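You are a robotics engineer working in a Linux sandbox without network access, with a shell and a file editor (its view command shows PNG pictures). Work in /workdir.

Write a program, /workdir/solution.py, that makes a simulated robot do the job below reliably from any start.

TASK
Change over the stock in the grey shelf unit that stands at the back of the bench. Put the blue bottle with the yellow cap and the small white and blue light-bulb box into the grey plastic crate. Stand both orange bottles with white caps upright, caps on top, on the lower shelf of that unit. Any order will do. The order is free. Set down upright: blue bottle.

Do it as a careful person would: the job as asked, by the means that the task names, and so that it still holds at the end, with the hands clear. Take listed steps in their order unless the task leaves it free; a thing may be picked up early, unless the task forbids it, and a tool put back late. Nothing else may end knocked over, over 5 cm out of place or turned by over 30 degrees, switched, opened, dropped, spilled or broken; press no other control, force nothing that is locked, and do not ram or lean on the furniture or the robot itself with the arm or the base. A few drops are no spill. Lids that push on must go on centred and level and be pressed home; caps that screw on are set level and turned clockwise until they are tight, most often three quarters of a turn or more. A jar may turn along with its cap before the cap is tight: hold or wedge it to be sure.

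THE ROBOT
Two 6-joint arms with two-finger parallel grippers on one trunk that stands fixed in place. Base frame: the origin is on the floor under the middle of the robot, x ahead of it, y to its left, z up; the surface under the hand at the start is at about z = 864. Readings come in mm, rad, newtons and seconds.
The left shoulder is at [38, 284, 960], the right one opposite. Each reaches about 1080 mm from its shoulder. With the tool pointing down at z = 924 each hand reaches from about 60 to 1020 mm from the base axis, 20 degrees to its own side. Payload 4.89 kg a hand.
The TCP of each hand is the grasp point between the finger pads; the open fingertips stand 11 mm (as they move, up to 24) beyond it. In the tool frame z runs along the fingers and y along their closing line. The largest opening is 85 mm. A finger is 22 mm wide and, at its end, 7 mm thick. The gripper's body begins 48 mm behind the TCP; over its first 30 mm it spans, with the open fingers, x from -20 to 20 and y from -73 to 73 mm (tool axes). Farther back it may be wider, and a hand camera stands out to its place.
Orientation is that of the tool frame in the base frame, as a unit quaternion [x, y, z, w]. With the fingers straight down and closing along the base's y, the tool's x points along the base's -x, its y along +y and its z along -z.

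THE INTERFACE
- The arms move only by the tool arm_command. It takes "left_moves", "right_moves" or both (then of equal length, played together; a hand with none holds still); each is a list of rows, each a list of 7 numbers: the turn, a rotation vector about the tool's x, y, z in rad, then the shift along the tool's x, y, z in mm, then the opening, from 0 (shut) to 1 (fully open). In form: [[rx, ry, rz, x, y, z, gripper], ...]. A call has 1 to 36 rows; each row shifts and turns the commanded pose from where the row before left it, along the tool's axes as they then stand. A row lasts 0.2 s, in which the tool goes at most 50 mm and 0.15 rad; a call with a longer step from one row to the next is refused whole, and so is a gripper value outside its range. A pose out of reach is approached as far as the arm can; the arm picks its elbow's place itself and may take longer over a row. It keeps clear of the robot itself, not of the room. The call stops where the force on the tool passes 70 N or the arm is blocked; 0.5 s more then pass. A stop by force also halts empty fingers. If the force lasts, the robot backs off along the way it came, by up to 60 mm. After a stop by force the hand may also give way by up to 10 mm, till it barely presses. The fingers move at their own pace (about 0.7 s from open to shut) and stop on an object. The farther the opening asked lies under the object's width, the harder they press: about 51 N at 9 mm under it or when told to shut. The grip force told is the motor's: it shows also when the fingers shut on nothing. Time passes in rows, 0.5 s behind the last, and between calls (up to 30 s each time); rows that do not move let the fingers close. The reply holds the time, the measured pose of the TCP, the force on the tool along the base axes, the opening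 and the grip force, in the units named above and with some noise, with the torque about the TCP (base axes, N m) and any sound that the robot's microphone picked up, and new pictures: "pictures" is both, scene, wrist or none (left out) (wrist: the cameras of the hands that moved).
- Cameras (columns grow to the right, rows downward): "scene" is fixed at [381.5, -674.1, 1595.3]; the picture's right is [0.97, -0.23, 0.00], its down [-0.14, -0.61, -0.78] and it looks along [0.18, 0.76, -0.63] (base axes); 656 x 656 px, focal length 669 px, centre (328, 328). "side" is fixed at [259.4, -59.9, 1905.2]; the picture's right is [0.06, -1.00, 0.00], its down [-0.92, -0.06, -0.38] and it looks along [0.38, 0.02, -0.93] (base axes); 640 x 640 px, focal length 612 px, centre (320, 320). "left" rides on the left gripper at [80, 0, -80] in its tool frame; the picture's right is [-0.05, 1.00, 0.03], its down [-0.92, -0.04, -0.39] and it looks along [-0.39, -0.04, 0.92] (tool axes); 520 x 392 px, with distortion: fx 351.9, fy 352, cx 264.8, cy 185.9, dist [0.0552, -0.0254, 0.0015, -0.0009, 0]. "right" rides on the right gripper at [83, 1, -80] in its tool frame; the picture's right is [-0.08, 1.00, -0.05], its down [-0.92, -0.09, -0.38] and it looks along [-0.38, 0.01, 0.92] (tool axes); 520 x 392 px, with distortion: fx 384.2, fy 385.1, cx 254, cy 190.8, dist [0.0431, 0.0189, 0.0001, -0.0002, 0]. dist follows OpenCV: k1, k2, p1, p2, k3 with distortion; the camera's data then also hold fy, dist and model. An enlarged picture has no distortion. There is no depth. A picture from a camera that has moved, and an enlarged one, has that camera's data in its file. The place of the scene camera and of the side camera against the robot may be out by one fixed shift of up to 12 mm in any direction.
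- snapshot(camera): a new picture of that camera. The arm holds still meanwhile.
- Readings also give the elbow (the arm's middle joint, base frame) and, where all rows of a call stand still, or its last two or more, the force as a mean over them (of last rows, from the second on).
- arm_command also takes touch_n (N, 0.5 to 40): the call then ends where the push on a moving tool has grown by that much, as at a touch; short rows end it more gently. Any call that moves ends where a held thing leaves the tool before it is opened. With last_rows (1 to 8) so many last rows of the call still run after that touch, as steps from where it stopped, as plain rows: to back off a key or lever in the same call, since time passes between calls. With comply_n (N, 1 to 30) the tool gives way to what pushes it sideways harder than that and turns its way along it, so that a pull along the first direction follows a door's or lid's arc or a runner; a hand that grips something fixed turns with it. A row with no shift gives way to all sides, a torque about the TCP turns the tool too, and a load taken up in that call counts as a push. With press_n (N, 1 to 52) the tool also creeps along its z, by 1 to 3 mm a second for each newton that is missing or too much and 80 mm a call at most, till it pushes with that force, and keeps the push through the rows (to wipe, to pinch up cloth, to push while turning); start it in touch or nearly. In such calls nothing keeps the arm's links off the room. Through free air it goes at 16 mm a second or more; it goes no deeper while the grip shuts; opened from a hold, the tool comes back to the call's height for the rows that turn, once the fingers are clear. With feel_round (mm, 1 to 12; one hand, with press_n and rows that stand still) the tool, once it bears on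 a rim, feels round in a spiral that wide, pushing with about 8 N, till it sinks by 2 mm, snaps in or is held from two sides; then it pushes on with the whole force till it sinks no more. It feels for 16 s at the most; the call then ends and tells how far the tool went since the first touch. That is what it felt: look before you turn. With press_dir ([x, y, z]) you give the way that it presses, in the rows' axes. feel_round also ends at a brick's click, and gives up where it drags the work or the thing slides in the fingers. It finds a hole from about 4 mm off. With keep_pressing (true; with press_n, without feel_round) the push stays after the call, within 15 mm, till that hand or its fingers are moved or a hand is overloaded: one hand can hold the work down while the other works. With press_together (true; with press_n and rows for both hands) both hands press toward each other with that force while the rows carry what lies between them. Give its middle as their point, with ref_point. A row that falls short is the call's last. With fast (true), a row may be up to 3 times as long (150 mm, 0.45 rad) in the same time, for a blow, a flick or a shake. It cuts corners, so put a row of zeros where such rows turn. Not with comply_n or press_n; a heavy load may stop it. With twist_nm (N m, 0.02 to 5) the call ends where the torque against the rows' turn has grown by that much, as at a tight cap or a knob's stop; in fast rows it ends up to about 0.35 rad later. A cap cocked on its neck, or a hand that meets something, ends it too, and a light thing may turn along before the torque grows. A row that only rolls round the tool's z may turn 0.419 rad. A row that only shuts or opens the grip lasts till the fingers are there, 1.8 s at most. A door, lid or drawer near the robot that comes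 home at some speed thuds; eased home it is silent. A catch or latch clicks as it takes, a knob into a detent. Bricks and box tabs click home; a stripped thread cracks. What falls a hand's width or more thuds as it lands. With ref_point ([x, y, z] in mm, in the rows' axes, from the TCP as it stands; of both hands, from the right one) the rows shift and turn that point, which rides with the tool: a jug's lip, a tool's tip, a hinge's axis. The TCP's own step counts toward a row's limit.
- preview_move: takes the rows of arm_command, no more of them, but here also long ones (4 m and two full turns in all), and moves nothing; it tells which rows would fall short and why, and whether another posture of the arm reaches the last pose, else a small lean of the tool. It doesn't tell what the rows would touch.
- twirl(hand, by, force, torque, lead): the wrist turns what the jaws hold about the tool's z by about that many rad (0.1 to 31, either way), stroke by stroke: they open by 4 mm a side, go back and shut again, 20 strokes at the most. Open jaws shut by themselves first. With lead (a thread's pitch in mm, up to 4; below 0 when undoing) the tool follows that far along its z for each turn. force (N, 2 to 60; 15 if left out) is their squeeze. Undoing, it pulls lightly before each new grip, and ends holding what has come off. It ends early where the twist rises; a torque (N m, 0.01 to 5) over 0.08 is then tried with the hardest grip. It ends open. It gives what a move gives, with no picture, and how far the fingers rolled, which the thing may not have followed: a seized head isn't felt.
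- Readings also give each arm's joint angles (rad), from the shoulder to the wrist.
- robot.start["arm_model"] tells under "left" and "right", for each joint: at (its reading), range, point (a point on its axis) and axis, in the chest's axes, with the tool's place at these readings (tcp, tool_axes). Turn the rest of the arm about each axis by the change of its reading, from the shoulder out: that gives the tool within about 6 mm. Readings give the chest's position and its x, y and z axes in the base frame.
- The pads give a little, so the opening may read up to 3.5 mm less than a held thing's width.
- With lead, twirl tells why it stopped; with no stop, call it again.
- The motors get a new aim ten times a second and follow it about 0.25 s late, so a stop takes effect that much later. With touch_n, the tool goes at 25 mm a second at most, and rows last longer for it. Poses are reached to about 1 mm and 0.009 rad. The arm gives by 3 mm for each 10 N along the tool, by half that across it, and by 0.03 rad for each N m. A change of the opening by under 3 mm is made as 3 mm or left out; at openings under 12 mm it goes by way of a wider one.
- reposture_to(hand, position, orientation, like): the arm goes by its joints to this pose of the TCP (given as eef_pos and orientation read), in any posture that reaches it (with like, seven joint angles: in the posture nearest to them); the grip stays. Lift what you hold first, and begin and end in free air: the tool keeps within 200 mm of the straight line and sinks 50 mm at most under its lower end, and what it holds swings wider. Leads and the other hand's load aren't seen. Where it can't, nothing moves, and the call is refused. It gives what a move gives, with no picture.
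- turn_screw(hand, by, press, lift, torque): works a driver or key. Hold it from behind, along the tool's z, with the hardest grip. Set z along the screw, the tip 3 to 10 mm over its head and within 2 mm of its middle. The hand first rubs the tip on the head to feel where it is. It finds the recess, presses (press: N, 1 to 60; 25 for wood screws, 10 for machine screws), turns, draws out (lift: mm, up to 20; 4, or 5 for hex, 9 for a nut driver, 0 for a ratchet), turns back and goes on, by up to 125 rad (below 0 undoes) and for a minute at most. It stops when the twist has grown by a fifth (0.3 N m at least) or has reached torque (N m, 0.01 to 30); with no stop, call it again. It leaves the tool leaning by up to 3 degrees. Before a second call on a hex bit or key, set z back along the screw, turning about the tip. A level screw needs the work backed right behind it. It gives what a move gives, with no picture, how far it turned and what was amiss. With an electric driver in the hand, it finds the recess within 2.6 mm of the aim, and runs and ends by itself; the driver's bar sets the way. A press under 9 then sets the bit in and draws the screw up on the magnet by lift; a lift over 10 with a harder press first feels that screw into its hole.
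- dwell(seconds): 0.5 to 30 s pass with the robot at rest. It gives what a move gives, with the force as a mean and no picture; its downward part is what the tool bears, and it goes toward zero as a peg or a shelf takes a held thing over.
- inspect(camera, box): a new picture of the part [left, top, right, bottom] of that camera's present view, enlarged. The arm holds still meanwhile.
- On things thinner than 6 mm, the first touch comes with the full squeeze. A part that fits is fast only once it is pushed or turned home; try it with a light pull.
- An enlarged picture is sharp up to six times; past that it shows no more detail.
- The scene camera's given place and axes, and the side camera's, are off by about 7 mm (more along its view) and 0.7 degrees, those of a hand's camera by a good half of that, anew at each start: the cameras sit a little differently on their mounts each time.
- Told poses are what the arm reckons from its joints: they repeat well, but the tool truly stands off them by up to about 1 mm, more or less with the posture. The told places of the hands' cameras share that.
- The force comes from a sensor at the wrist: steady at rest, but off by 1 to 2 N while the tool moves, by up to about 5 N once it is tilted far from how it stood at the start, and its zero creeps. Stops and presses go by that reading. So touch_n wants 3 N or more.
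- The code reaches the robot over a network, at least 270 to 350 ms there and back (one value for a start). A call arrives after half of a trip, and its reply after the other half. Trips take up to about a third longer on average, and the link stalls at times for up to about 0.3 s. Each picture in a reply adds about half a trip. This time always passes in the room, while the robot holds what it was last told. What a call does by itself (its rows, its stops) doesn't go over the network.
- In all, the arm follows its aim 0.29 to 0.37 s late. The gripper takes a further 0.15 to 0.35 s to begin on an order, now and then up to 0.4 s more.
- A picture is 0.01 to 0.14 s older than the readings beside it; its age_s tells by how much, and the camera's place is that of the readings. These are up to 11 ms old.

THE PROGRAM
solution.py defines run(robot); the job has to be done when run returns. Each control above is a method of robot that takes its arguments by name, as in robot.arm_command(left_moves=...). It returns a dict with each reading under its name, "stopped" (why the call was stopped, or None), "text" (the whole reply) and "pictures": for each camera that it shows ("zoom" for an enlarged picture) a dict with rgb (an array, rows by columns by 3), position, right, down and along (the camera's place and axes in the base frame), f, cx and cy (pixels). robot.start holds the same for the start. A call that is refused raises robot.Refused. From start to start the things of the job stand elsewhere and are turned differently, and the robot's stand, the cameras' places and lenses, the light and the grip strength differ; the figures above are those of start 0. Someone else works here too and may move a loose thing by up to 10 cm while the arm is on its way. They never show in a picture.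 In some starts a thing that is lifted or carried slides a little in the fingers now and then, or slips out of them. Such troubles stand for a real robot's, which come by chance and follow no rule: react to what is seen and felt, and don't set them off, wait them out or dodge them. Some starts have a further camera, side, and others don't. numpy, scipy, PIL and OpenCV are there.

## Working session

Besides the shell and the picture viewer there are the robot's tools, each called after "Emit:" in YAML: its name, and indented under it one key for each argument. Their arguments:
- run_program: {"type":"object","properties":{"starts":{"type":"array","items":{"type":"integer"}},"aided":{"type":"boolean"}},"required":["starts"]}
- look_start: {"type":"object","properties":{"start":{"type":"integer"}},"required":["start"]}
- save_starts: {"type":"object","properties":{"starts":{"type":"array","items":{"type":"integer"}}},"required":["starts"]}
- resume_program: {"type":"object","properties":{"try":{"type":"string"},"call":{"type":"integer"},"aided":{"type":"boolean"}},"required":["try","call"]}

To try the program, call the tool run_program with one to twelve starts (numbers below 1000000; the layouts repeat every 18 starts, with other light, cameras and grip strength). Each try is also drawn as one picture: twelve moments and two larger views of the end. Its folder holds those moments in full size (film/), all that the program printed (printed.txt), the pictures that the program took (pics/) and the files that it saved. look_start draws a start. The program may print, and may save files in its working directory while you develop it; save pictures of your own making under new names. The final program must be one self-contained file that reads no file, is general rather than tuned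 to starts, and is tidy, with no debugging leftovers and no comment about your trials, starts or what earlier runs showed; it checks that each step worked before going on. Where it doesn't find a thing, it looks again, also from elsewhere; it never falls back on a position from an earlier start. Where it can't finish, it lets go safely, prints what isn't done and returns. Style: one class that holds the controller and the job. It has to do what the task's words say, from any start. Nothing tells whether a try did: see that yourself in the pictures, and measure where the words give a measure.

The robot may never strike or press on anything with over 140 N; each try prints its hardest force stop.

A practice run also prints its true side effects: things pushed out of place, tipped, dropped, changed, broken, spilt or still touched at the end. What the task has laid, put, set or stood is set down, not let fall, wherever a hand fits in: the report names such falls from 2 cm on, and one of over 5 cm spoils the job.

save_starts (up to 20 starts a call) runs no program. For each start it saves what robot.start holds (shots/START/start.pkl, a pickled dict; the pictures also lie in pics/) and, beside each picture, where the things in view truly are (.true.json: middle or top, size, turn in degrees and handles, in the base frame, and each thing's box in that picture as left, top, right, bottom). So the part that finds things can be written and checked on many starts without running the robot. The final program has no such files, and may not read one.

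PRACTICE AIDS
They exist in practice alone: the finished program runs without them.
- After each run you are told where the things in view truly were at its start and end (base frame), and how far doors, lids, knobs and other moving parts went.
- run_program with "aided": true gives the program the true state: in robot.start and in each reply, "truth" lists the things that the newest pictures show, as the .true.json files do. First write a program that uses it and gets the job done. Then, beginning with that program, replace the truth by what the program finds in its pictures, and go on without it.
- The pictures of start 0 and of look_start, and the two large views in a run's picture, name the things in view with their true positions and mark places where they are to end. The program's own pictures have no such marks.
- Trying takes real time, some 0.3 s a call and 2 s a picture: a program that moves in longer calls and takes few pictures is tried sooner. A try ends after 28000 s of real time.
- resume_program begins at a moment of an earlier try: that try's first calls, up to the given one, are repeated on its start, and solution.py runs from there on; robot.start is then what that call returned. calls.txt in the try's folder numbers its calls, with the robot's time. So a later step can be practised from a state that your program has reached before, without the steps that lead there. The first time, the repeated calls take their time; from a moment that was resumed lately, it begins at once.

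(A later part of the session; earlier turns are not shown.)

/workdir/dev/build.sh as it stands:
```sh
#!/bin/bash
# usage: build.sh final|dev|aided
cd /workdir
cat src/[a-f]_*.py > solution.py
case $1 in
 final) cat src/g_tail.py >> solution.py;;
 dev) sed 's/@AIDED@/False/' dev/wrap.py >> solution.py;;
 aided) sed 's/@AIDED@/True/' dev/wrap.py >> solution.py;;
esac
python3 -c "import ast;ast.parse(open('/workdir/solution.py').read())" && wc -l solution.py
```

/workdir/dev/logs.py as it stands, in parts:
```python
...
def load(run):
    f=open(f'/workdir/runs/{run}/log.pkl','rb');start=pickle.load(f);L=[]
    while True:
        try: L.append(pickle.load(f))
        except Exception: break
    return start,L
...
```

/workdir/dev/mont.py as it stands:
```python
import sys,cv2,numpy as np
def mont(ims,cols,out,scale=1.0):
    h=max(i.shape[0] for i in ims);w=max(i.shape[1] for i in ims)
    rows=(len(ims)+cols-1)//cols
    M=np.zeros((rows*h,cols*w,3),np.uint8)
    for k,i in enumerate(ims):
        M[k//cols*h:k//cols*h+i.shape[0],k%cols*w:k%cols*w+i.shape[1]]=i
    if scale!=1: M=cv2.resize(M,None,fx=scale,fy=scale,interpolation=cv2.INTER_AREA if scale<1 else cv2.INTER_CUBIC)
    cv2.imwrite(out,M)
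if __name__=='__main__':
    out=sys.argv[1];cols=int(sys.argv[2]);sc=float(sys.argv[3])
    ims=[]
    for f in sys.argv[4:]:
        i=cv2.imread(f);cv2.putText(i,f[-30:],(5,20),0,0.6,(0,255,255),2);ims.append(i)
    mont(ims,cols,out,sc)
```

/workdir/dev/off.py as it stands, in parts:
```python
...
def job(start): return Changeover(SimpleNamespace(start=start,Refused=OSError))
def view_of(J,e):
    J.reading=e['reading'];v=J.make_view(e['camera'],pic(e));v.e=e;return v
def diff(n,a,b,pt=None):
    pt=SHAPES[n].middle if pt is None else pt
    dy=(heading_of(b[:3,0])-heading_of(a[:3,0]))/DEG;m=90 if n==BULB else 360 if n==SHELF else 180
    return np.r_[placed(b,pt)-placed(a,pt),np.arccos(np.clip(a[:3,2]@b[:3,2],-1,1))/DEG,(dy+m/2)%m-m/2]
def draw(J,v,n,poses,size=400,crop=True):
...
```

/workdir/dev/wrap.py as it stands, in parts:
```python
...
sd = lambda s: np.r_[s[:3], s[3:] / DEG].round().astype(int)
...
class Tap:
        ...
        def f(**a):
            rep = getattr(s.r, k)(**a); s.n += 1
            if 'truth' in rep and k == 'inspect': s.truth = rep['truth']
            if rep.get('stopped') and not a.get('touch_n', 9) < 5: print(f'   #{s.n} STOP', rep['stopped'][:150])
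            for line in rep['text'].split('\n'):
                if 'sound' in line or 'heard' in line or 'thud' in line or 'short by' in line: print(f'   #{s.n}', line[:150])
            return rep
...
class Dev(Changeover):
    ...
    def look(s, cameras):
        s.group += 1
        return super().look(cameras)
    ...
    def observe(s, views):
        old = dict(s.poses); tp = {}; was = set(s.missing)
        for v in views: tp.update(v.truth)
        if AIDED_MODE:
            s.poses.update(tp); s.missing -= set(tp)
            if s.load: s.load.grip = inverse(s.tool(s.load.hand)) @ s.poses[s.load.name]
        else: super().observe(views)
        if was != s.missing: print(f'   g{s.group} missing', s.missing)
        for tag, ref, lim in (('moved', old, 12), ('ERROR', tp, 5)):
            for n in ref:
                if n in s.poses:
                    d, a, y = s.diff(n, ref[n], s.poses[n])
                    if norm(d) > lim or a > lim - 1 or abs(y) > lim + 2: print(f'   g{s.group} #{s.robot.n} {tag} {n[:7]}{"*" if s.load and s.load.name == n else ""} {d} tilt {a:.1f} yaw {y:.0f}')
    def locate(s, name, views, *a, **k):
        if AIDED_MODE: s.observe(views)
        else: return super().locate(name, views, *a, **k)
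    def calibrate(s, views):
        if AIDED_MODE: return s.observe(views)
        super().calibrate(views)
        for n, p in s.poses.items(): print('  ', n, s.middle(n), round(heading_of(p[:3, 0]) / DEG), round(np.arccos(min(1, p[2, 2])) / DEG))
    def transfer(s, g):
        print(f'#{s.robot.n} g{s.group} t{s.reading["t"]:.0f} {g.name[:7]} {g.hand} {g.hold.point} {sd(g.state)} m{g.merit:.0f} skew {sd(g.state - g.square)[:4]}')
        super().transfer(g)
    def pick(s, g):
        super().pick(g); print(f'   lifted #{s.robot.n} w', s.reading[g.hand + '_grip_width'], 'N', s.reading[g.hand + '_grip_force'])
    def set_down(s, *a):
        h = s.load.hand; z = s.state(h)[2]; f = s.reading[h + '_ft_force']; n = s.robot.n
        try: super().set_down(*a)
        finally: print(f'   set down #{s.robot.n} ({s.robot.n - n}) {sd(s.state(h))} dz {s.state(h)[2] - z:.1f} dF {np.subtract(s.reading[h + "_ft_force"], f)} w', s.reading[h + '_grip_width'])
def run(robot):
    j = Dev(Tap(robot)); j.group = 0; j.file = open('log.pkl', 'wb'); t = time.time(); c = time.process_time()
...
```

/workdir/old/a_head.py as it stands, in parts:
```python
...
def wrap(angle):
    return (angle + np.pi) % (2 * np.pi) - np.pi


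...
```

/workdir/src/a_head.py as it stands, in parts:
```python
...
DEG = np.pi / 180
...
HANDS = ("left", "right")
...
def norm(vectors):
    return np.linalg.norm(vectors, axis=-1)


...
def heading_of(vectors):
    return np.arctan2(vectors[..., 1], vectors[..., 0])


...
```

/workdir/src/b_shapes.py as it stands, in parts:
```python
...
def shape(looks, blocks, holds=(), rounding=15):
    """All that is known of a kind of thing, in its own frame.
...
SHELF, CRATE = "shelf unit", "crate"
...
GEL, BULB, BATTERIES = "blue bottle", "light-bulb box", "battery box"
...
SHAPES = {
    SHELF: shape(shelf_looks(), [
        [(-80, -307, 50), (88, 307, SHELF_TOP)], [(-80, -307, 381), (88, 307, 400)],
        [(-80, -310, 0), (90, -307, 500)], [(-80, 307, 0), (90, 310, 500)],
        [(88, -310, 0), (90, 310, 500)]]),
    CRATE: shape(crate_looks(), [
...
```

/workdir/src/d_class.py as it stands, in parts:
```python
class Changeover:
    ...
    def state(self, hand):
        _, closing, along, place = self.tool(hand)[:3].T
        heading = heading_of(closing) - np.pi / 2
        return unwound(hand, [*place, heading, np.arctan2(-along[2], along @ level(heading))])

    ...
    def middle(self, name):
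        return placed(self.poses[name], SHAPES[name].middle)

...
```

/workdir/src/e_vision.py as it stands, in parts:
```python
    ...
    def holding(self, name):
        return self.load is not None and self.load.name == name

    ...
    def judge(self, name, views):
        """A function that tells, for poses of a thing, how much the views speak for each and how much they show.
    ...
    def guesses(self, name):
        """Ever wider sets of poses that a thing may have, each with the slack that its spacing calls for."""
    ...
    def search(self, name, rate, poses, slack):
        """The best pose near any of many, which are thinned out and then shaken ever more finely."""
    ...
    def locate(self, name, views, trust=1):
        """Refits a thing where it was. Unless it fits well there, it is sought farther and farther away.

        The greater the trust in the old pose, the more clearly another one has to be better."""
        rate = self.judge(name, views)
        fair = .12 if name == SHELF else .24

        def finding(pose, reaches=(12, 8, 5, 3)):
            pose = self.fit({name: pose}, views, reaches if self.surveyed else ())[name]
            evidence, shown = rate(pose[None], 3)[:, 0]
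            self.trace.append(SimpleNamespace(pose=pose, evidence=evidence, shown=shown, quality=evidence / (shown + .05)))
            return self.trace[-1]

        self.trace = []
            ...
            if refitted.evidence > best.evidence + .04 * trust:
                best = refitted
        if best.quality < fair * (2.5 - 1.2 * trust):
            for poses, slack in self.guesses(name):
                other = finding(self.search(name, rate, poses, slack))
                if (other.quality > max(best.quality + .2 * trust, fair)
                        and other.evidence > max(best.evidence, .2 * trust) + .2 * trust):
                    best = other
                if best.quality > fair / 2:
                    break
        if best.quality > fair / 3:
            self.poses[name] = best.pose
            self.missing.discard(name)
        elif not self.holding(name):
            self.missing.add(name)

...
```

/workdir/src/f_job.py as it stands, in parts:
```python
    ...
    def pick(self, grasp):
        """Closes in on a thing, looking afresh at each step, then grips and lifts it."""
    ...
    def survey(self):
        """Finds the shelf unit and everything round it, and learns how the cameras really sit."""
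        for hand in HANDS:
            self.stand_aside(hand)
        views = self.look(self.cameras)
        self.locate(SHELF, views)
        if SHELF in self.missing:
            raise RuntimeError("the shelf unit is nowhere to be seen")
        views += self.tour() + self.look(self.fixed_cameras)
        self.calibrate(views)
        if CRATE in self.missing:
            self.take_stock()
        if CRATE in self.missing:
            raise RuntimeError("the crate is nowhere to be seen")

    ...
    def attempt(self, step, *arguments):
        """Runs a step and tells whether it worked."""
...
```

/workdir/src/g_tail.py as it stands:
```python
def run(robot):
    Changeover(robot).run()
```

```bash
cd /workdir; cat dev/see.py; cat dev/logs.py; cat > dev/t_shelf.py <<'EOF'
exec(open('/workdir/dev/off.py').read())
drop=sys.argv[1].split(',')
runs=sys.argv[2:] or sorted(os.path.basename(os.path.dirname(p)) for p in glob.glob('/workdir/runs/009*/log.pkl')+glob.glob('/workdir/runs/01*/log.pkl'))
for run in runs:
    st,L=load(run);J=job(st);t=time.time()
    V=[view_of(J,e) for e in L if e['group']==1 and e['camera'] not in drop]
    T={}
    for e in L[::-1]: T.update(e['truth'])
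    J.locate(SHELF,V)
    e,a=J.judge(SHELF,V)(T[SHELF][None],3)[:,0]
    print(run,[v.camera for v in V],'true %.2f/%.1f'%(e/(a+.05),a),[('%.2f/%.1f'%(f.quality,f.shown),diff(SHELF,T[SHELF],f.pose).round()) for f in J.trace],'MISSING'*(SHELF in J.missing),flush=True)
    if len(runs)==1:
        ims=[draw(J,v,SHELF,[T[SHELF],J.trace[0].pose],600,False) for v in V]
        ims=[np.pad(i,((0,600-i.shape[0]),(0,0),(0,0))) for i in ims]
        while len(ims)<4: ims.append(0*ims[0])
        cv2.imwrite('/workdir/pics/see.png',np.vstack([np.hstack(ims[:2]),np.hstack(ims[2:])]))
EOF
python3 dev/t_shelf.py none 010_start215; python3 dev/t_shelf.py side
```

```text
exec(open('/workdir/dev/off.py').read())
C=pickle.load(open('/workdir/dev/cal.pkl','rb'));ims=[]
drop=sys.argv[1]
for a in sys.argv[2:]:
    r,g,n=a.split(':');g=int(g);run=[x for x in C if x.endswith('start'+r)][-1];n=[k for k in SHAPES if k.startswith(n)][0]
    st,L=load(run);J=job(st);J.mounts=C[run][0];J.surveyed=True
    J.poses,J.load,J.missing=pickle.load(open(f'/tmp/st/{run}_{g}_{drop}.pkl','rb'))
    E=[e for e in L if e['group']==g];T={}
    for e in E: T.update(true_poses(e["raw"],e["poses"]))
    V=[view_of(J,e) for e in E if e['camera']!=drop];old=J.poses[n];J.locate(n,V,.1 if J.holding(n) and n!=BULB else 1)
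    for v in V:
        im=draw(J,v,n,[T[n],J.poses[n]]);R=J.judge(n,[v])(np.array([T[n],J.poses[n],old]),3)
        if R[1].max()<.05: continue
        cv2.putText(im,a+' '+' '.join('%.2f/%.1f'%tuple(x) for x in R.T),(3,14),0,.48,(0,255,255),1,cv2.LINE_AA);ims.append(im)
mont(ims,4,'/workdir/pics/see.png')
import pickle,cv2
def load(run):
    f=open(f'/workdir/runs/{run}/log.pkl','rb');start=pickle.load(f);L=[]
    while True:
        try: L.append(pickle.load(f))
        except Exception: break
    return start,L
def pic(e): return dict(e['picture'],rgb=cv2.imdecode(e['picture']['rgb'],1))
010_start215 ['scene', 'right', 'left', 'side'] true 0.18/2.7 [('0.18/2.8', array([ 12.,  -8., -14.,   0.,  -1.]))] MISSING
009_start100 ['scene', 'right', 'left'] true 0.20/2.4 [('0.20/2.4', array([7., 5., 0., 0., 0.]))] 
009_start101 ['scene', 'right', 'left'] true 0.15/2.1 [('0.20/2.1', array([-0.,  8., -6.,  0.,  0.]))] MISSING
009_start102 ['scene', 'right', 'left'] true 0.17/2.6 [('0.21/2.5', array([0., 2., 3., 0., 2.]))] 
009_start103 ['scene', 'right', 'left'] true 0.15/1.8 [('0.19/1.9', array([  8.,   1., -11.,   0.,   1.]))] MISSING
009_start104 ['scene', 'right', 'left'] true 0.15/1.9 [('0.19/1.9', array([ 3., -5., -7.,  0.,  0.]))] MISSING
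009_start106 ['scene', 'right', 'left'] true 0.19/1.8 [('0.24/1.8', array([ -9., -20.,   3.,   0.,   0.]))] 
009_start109 ['scene', 'right', 'left'] true 0.22/1.9 [('0.24/1.9', array([-3., -4., -0.,  0., -0.]))] 
009_start110 ['scene', 'right', 'left'] true 0.22/2.2 [('0.24/2.2', array([ 2., -0.,  2.,  0.,  0.]))] 
009_start111 ['scene', 'right', 'left'] true 0.12/2.3 [('0.14/2.3', array([ 9., -2., -8.,  0.,  1.]))] MISSING
009_start113 ['scene', 'right', 'left'] true 0.24/1.8 [('0.25/1.8', array([ 8.,  9., -5.,  0.,  0.]))] 
009_start114 ['scene', 'right', 'left'] true 0.16/2.3 [('0.16/2.3', array([1., 5., 1., 0., 1.]))] MISSING
009_start116 ['scene', 'right', 'left'] true 0.23/2.2 [('0.24/2.2', array([-5., -1.,  2.,  0., -0.]))] 
010_start198 ['scene', 'right', 'left'] true 0.21/1.8 [('0.23/1.8', array([ 7.,  1.,  2.,  0., -0.]))] 
010_start202 ['scene', 'right', 'left'] true 0.21/2.4 [('0.26/2.4', array([-3., -7., -6.,  0.,  1.]))] 
010_start205 ['scene', 'right', 'left'] true 0.22/2.2 [('0.23/2.2', array([ 5., -3., -0.,  0.,  0.]))] 
010_start207 ['scene', 'right', 'left'] true 0.18/2.1 [('0.21/2.2', array([-6., -2., -0.,  0.,  0.]))] 
010_start213 ['scene', 'right', 'left'] true 0.17/2.3 [('0.21/2.4', array([ 3.,  5., -9.,  0., -0.]))] 
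010_start215 ['scene', 'right', 'left'] true 0.17/2.0 [('0.17/2.2', array([  8.,  -3., -15.,   0.,  -1.]))] MISSING
```

View /workdir/pics/see.png

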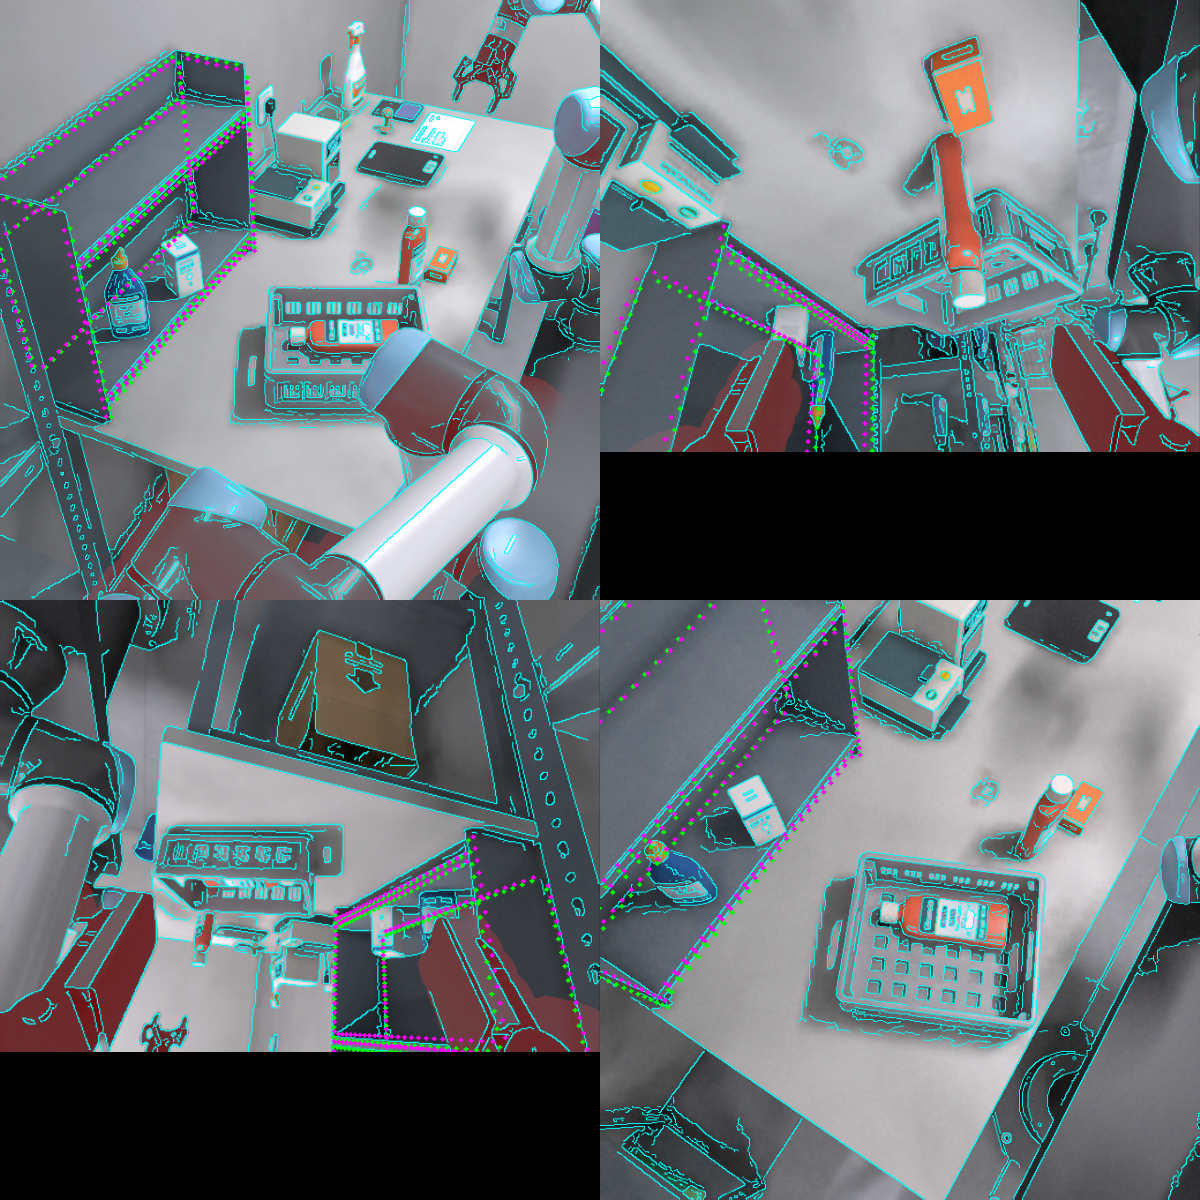

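```bash
cd /workdir; cat > /tmp/t_false.py <<'EOF'
exec(open('/workdir/dev/off.py').read())
drop=sys.argv[1].split(',')
runs=sorted(os.path.basename(os.path.dirname(p)) for p in glob.glob('/workdir/runs/009*/log.pkl')+glob.glob('/workdir/runs/01*/log.pkl'))
for run in runs:
    st,L=load(run);J=job(st);t=time.time()
    V=[view_of(J,e) for e in L if e['group']==1 and e['camera'] not in drop]
    T={}
    for e in L[::-1]: T.update(e['truth'])
    rate=J.judge(SHELF,V);P,sl=next(J.guesses(SHELF));out=[]
    for keep in (np.ones(len(P),bool),norm(P[:,:3,3]-T[SHELF][:3,3])>200):
        p=J.search(SHELF,rate,P[keep],sl);e,a=rate(p[None],3)[:,0]
        out.append('%.2f/%.1f d%.0f'%(e/(a+.05),a,norm(p[:3,3]-T[SHELF][:3,3])))
    print(run[-3:],out,flush=True)
EOF
python3 /tmp/t_false.py side > /tmp/a.txt & python3 /tmp/t_false.py none > /tmp/b.txt; wait; paste /tmp/a.txt /tmp/b.txt
```

```text
100 ['0.20/2.4 d8', '0.11/2.1 d177']	100 ['0.22/3.4 d8', '0.14/2.9 d184']
101 ['0.20/2.1 d10', '0.08/2.2 d242']	101 ['0.21/3.0 d11', '0.09/2.7 d221']
102 ['0.21/2.5 d3', '0.11/2.2 d197']	102 ['0.23/3.2 d5', '0.10/2.6 d220']
103 ['0.19/1.9 d14', '0.10/1.7 d205']	103 ['0.18/2.7 d15', '0.12/2.5 d187']
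104 ['0.19/1.9 d10', '0.09/1.7 d244']	104 ['0.21/3.0 d14', '0.09/2.6 d203']
106 ['0.24/1.8 d22', '0.10/1.7 d141']	106 ['0.22/2.6 d7', '0.10/2.6 d181']
109 ['0.24/1.9 d5', '0.11/1.8 d224']	109 ['0.21/2.9 d6', '0.10/2.6 d221']
110 ['0.24/2.2 d4', '0.15/1.9 d165']	110 ['0.24/3.1 d7', '0.12/2.7 d165']
111 ['0.14/2.3 d13', '0.10/1.8 d447']	111 ['0.16/3.1 d9', '0.05/2.7 d206']
113 ['0.25/1.8 d13', '0.12/1.7 d175']	113 ['0.25/2.6 d9', '0.11/2.5 d148']
114 ['0.16/2.3 d5', '0.07/2.1 d240']	114 ['0.20/3.3 d7', '0.08/2.9 d224']
116 ['0.24/2.2 d5', '0.08/2.2 d175']	116 ['0.21/3.2 d12', '0.10/2.9 d191']
198 ['0.23/1.8 d8', '0.14/1.8 d246']	198 ['0.21/2.7 d5', '0.11/2.4 d226']
202 ['0.26/2.4 d9', '0.13/2.3 d196']	202 ['0.25/3.2 d7', '0.15/2.9 d194']
205 ['0.23/2.2 d7', '0.10/2.1 d222']	205 ['0.25/3.2 d6', '0.10/3.0 d211']
207 ['0.21/2.2 d7', '0.11/2.0 d204']	207 ['0.22/3.0 d6', '0.11/2.6 d204']
213 ['0.21/2.4 d11', '0.08/2.0 d257']	213 ['0.22/3.2 d12', '0.10/3.0 d159']
215 ['0.17/2.2 d18', '0.15/1.3 d567']	215 ['0.18/2.8 d20', '0.08/2.8 d210']
```

```bash
cd /workdir; cat > dev/show.py <<'EOF'
"""show.py run name g0 g1 ...: truth green, estimate after the group magenta"""
exec(open('/workdir/dev/off.py').read())
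run=sys.argv[1];st,L=load(run);J=job(st);J.surveyed=True;ims=[]
n=[k for k in SHAPES if k.startswith(sys.argv[2])][0]
for g in map(int,sys.argv[3:]):
    E=[e for e in L if e['group']==g];T={}
    for e in E: T.update(e['truth'])
    N=[e for e in L if e['group']==g+1];after=(N or E)[0]
    P=after['poses'].get(n)
    J.mounts=after['mounts'];J.poses=dict(E[0]['poses'])
    V=[view_of(J,e) for e in E]
    if E[0]['load'] and E[0]['load']['name']==n:
        ld=E[0]['load'];J.load=SimpleNamespace(**ld);J.missing=set(E[0]['missing']);J.observe(V);P=J.poses[n]
    for v in V:
        Ps=[T.get(n,P),P];im=draw(J,v,n,Ps);R=J.judge(n,[v])(np.array(Ps),3)
        if R[1].max()<.03: continue
        cv2.putText(im,f'g{g} {v.camera} '+' '.join('%.2f/%.1f'%tuple(x) for x in R.T),(3,14),0,.48,(0,255,255),1,cv2.LINE_AA);ims.append(im)
mont(ims,4,'/workdir/pics/see.png')
EOF
python3 dev/show.py 010_start207 light 22 23 24 25; grep -n "" runs/010_start207/calls.txt | sed -n 88,116p | cut -c1-200
```

```text
88:88 189.4 s inspect
89:89 190.0 s inspect
90:90 192.2 s arm_command
91:91 194.1 s arm_command
92:92 196.0 s arm_command
93:93 198.6 s arm_command
94:94 200.5 s arm_command
95:95 201.8 s arm_command
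96:96 202.1 s inspect
97:97 202.7 s inspect
98:98 203.2 s inspect
99:99 203.7 s inspect
100:100 209.5 s arm_command
101:101 209.8 s inspect
102:102 210.4 s inspect
103:103 210.9 s inspect
104:104 211.5 s inspect
105:105 215.8 s arm_command
106:106 216.1 s inspect
107:107 216.6 s inspect
108:108 217.2 s inspect
109:109 217.7 s inspect
110:110 221.0 s arm_command
111:111 224.5 s arm_command
112:112 226.4 s arm_command
113:113 228.3 s arm_command
114:114 230.4 s arm_command
115:115 232.8 s arm_command
116:116 233.1 s inspect
```

View /workdir/pics/see.png

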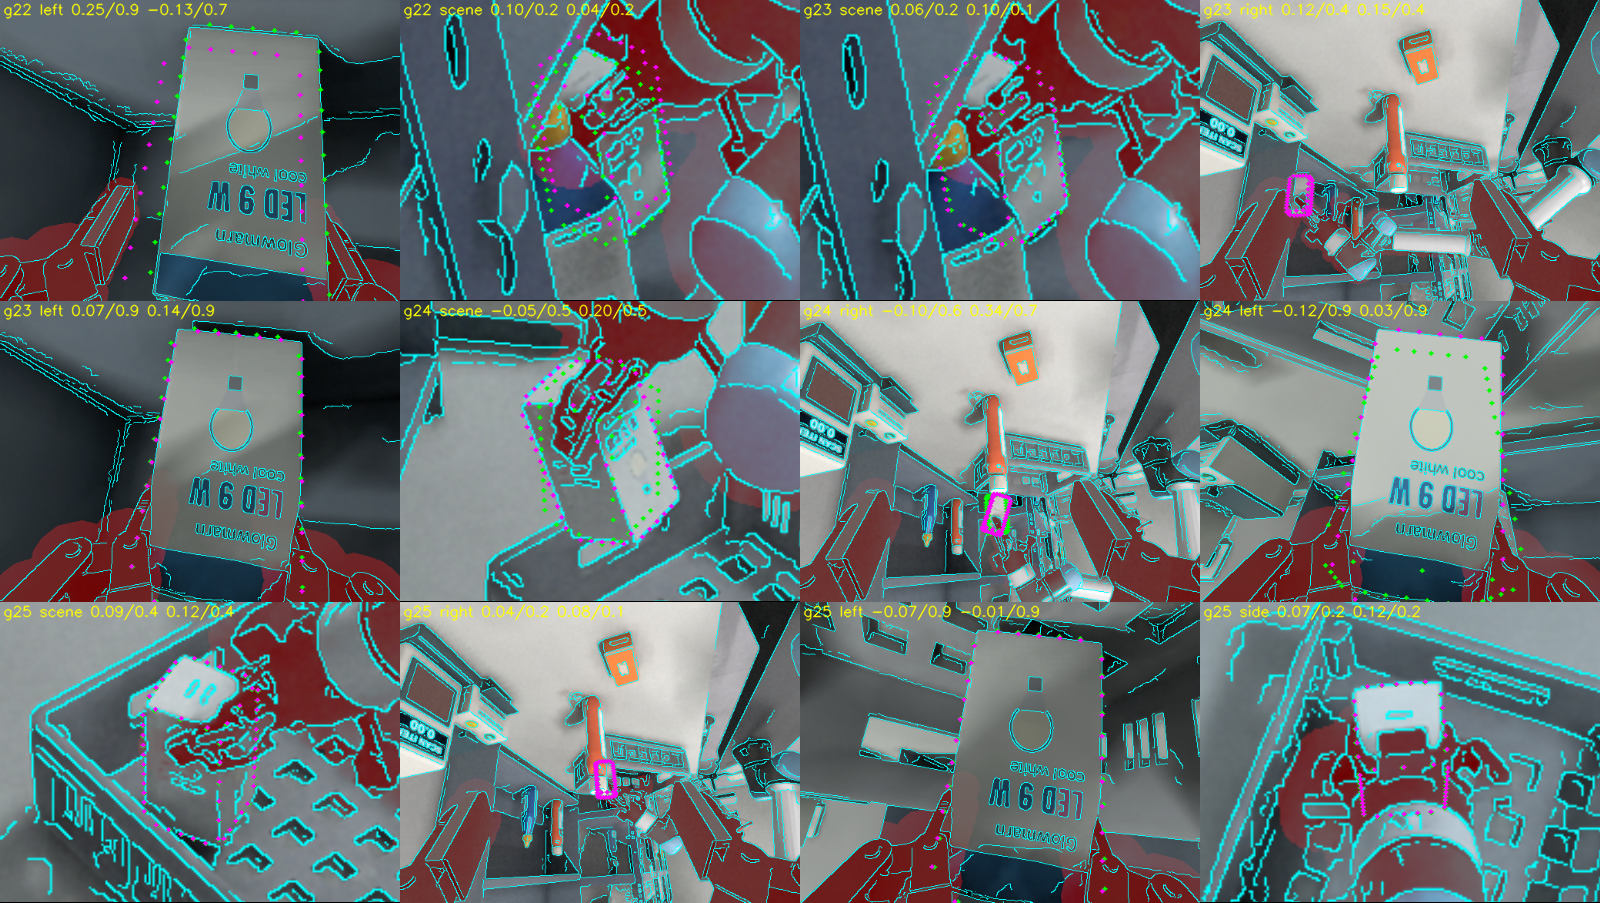

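```bash
cd /workdir; python3 - <<'EOF'
p='src/f_job.py'; s=open(p).read()
s=s.replace('''        views = self.look(self.cameras)
        self.locate(SHELF, views)
        if SHELF in self.missing:
            raise RuntimeError("the shelf unit is nowhere to be seen")
''','''        views = self.look(self.cameras)
        self.locate(SHELF, views, trust=0)
        for turn, hand in product((-30, 60), HANDS):
            if SHELF in self.missing and self.attempt(self.move, hand, self.state(hand) + (0, 0, 0, turn * DEG, 0)):
                views += self.look([hand])
                self.locate(SHELF, views, trust=0)
        if SHELF in self.missing:
            raise RuntimeError("the shelf unit is nowhere to be seen")
''')
open(p,'w').write(s)
p='src/e_vision.py'; s=open(p).read()
s=s.replace("fair = .12 if name == SHELF else .24","fair = .11 if name == SHELF else .24")
s=s.replace("if best.quality > fair / 2:\n                    break","if best.quality > fair * (1 - trust / 2):\n                    break")
open(p,'w').write(s)
p='dev/wrap.py'; s=open(p).read()
s=s.replace('''        for n, p in s.poses.items(): print('  ', n, s.middle(n), round(heading_of(p[:3, 0]) / DEG), round(np.arccos(min(1, p[2, 2])) / DEG))
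''','''        if s.missing: print('   not found', s.missing)
''')
s=s.replace('''print(f'#{s.robot.n} g{s.group} t{s.reading["t"]:.0f} {g.name[:7]} {g.hand} {g.hold.point} {sd(g.state)} m{g.merit:.0f} skew {sd(g.state - g.square)[:4]}')''',
'''print(f'#{s.robot.n} g{s.group} {g.name[:5]} {g.hand[0]} z{g.hold.point[2]} m{g.merit:.0f}')''')
s=s.replace('''super().pick(g); print(f'   lifted #{s.robot.n} w', s.reading[g.hand + '_grip_width'], 'N', s.reading[g.hand + '_grip_force'])''',
'''super().pick(g)
        if g.name == BULB: print('   w', s.reading[g.hand + '_grip_width'], 'N', s.reading[g.hand + '_grip_force'])''')
s=s.replace('''finally: print(f'   set down #{s.robot.n} ({s.robot.n - n}) {sd(s.state(h))} dz {s.state(h)[2] - z:.1f} dF {np.subtract(s.reading[h + "_ft_force"], f)} w', s.reading[h + '_grip_width'])''',
'''finally:
            if s.robot.n - n != 3 or abs(s.state(h)[2] - z + 13) > 3.5: print(f'   set down #{s.robot.n} ({s.robot.n - n}) dz {s.state(h)[2] - z:.1f} dF {np.subtract(s.reading[h + "_ft_force"], f)}')''')
s=s.replace("if norm(d) > lim or a > lim - 1 or abs(y) > lim + 2:","if (norm(d) > lim or a > lim - 1 or abs(y) > lim + 2) and not (tag == 'ERROR' and n == BULB and s.holding(n)):")
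open(p,'w').write(s)
EOF
dev/build.sh dev; python3 dev/t_shelf.py side | grep -c MISSING; du -sh runs; df -h /workdir | tail -1
```

```text
1398 solution.py
6
2.2G	runs
/dev/vda        252G  3.9G   78G   5% /
```

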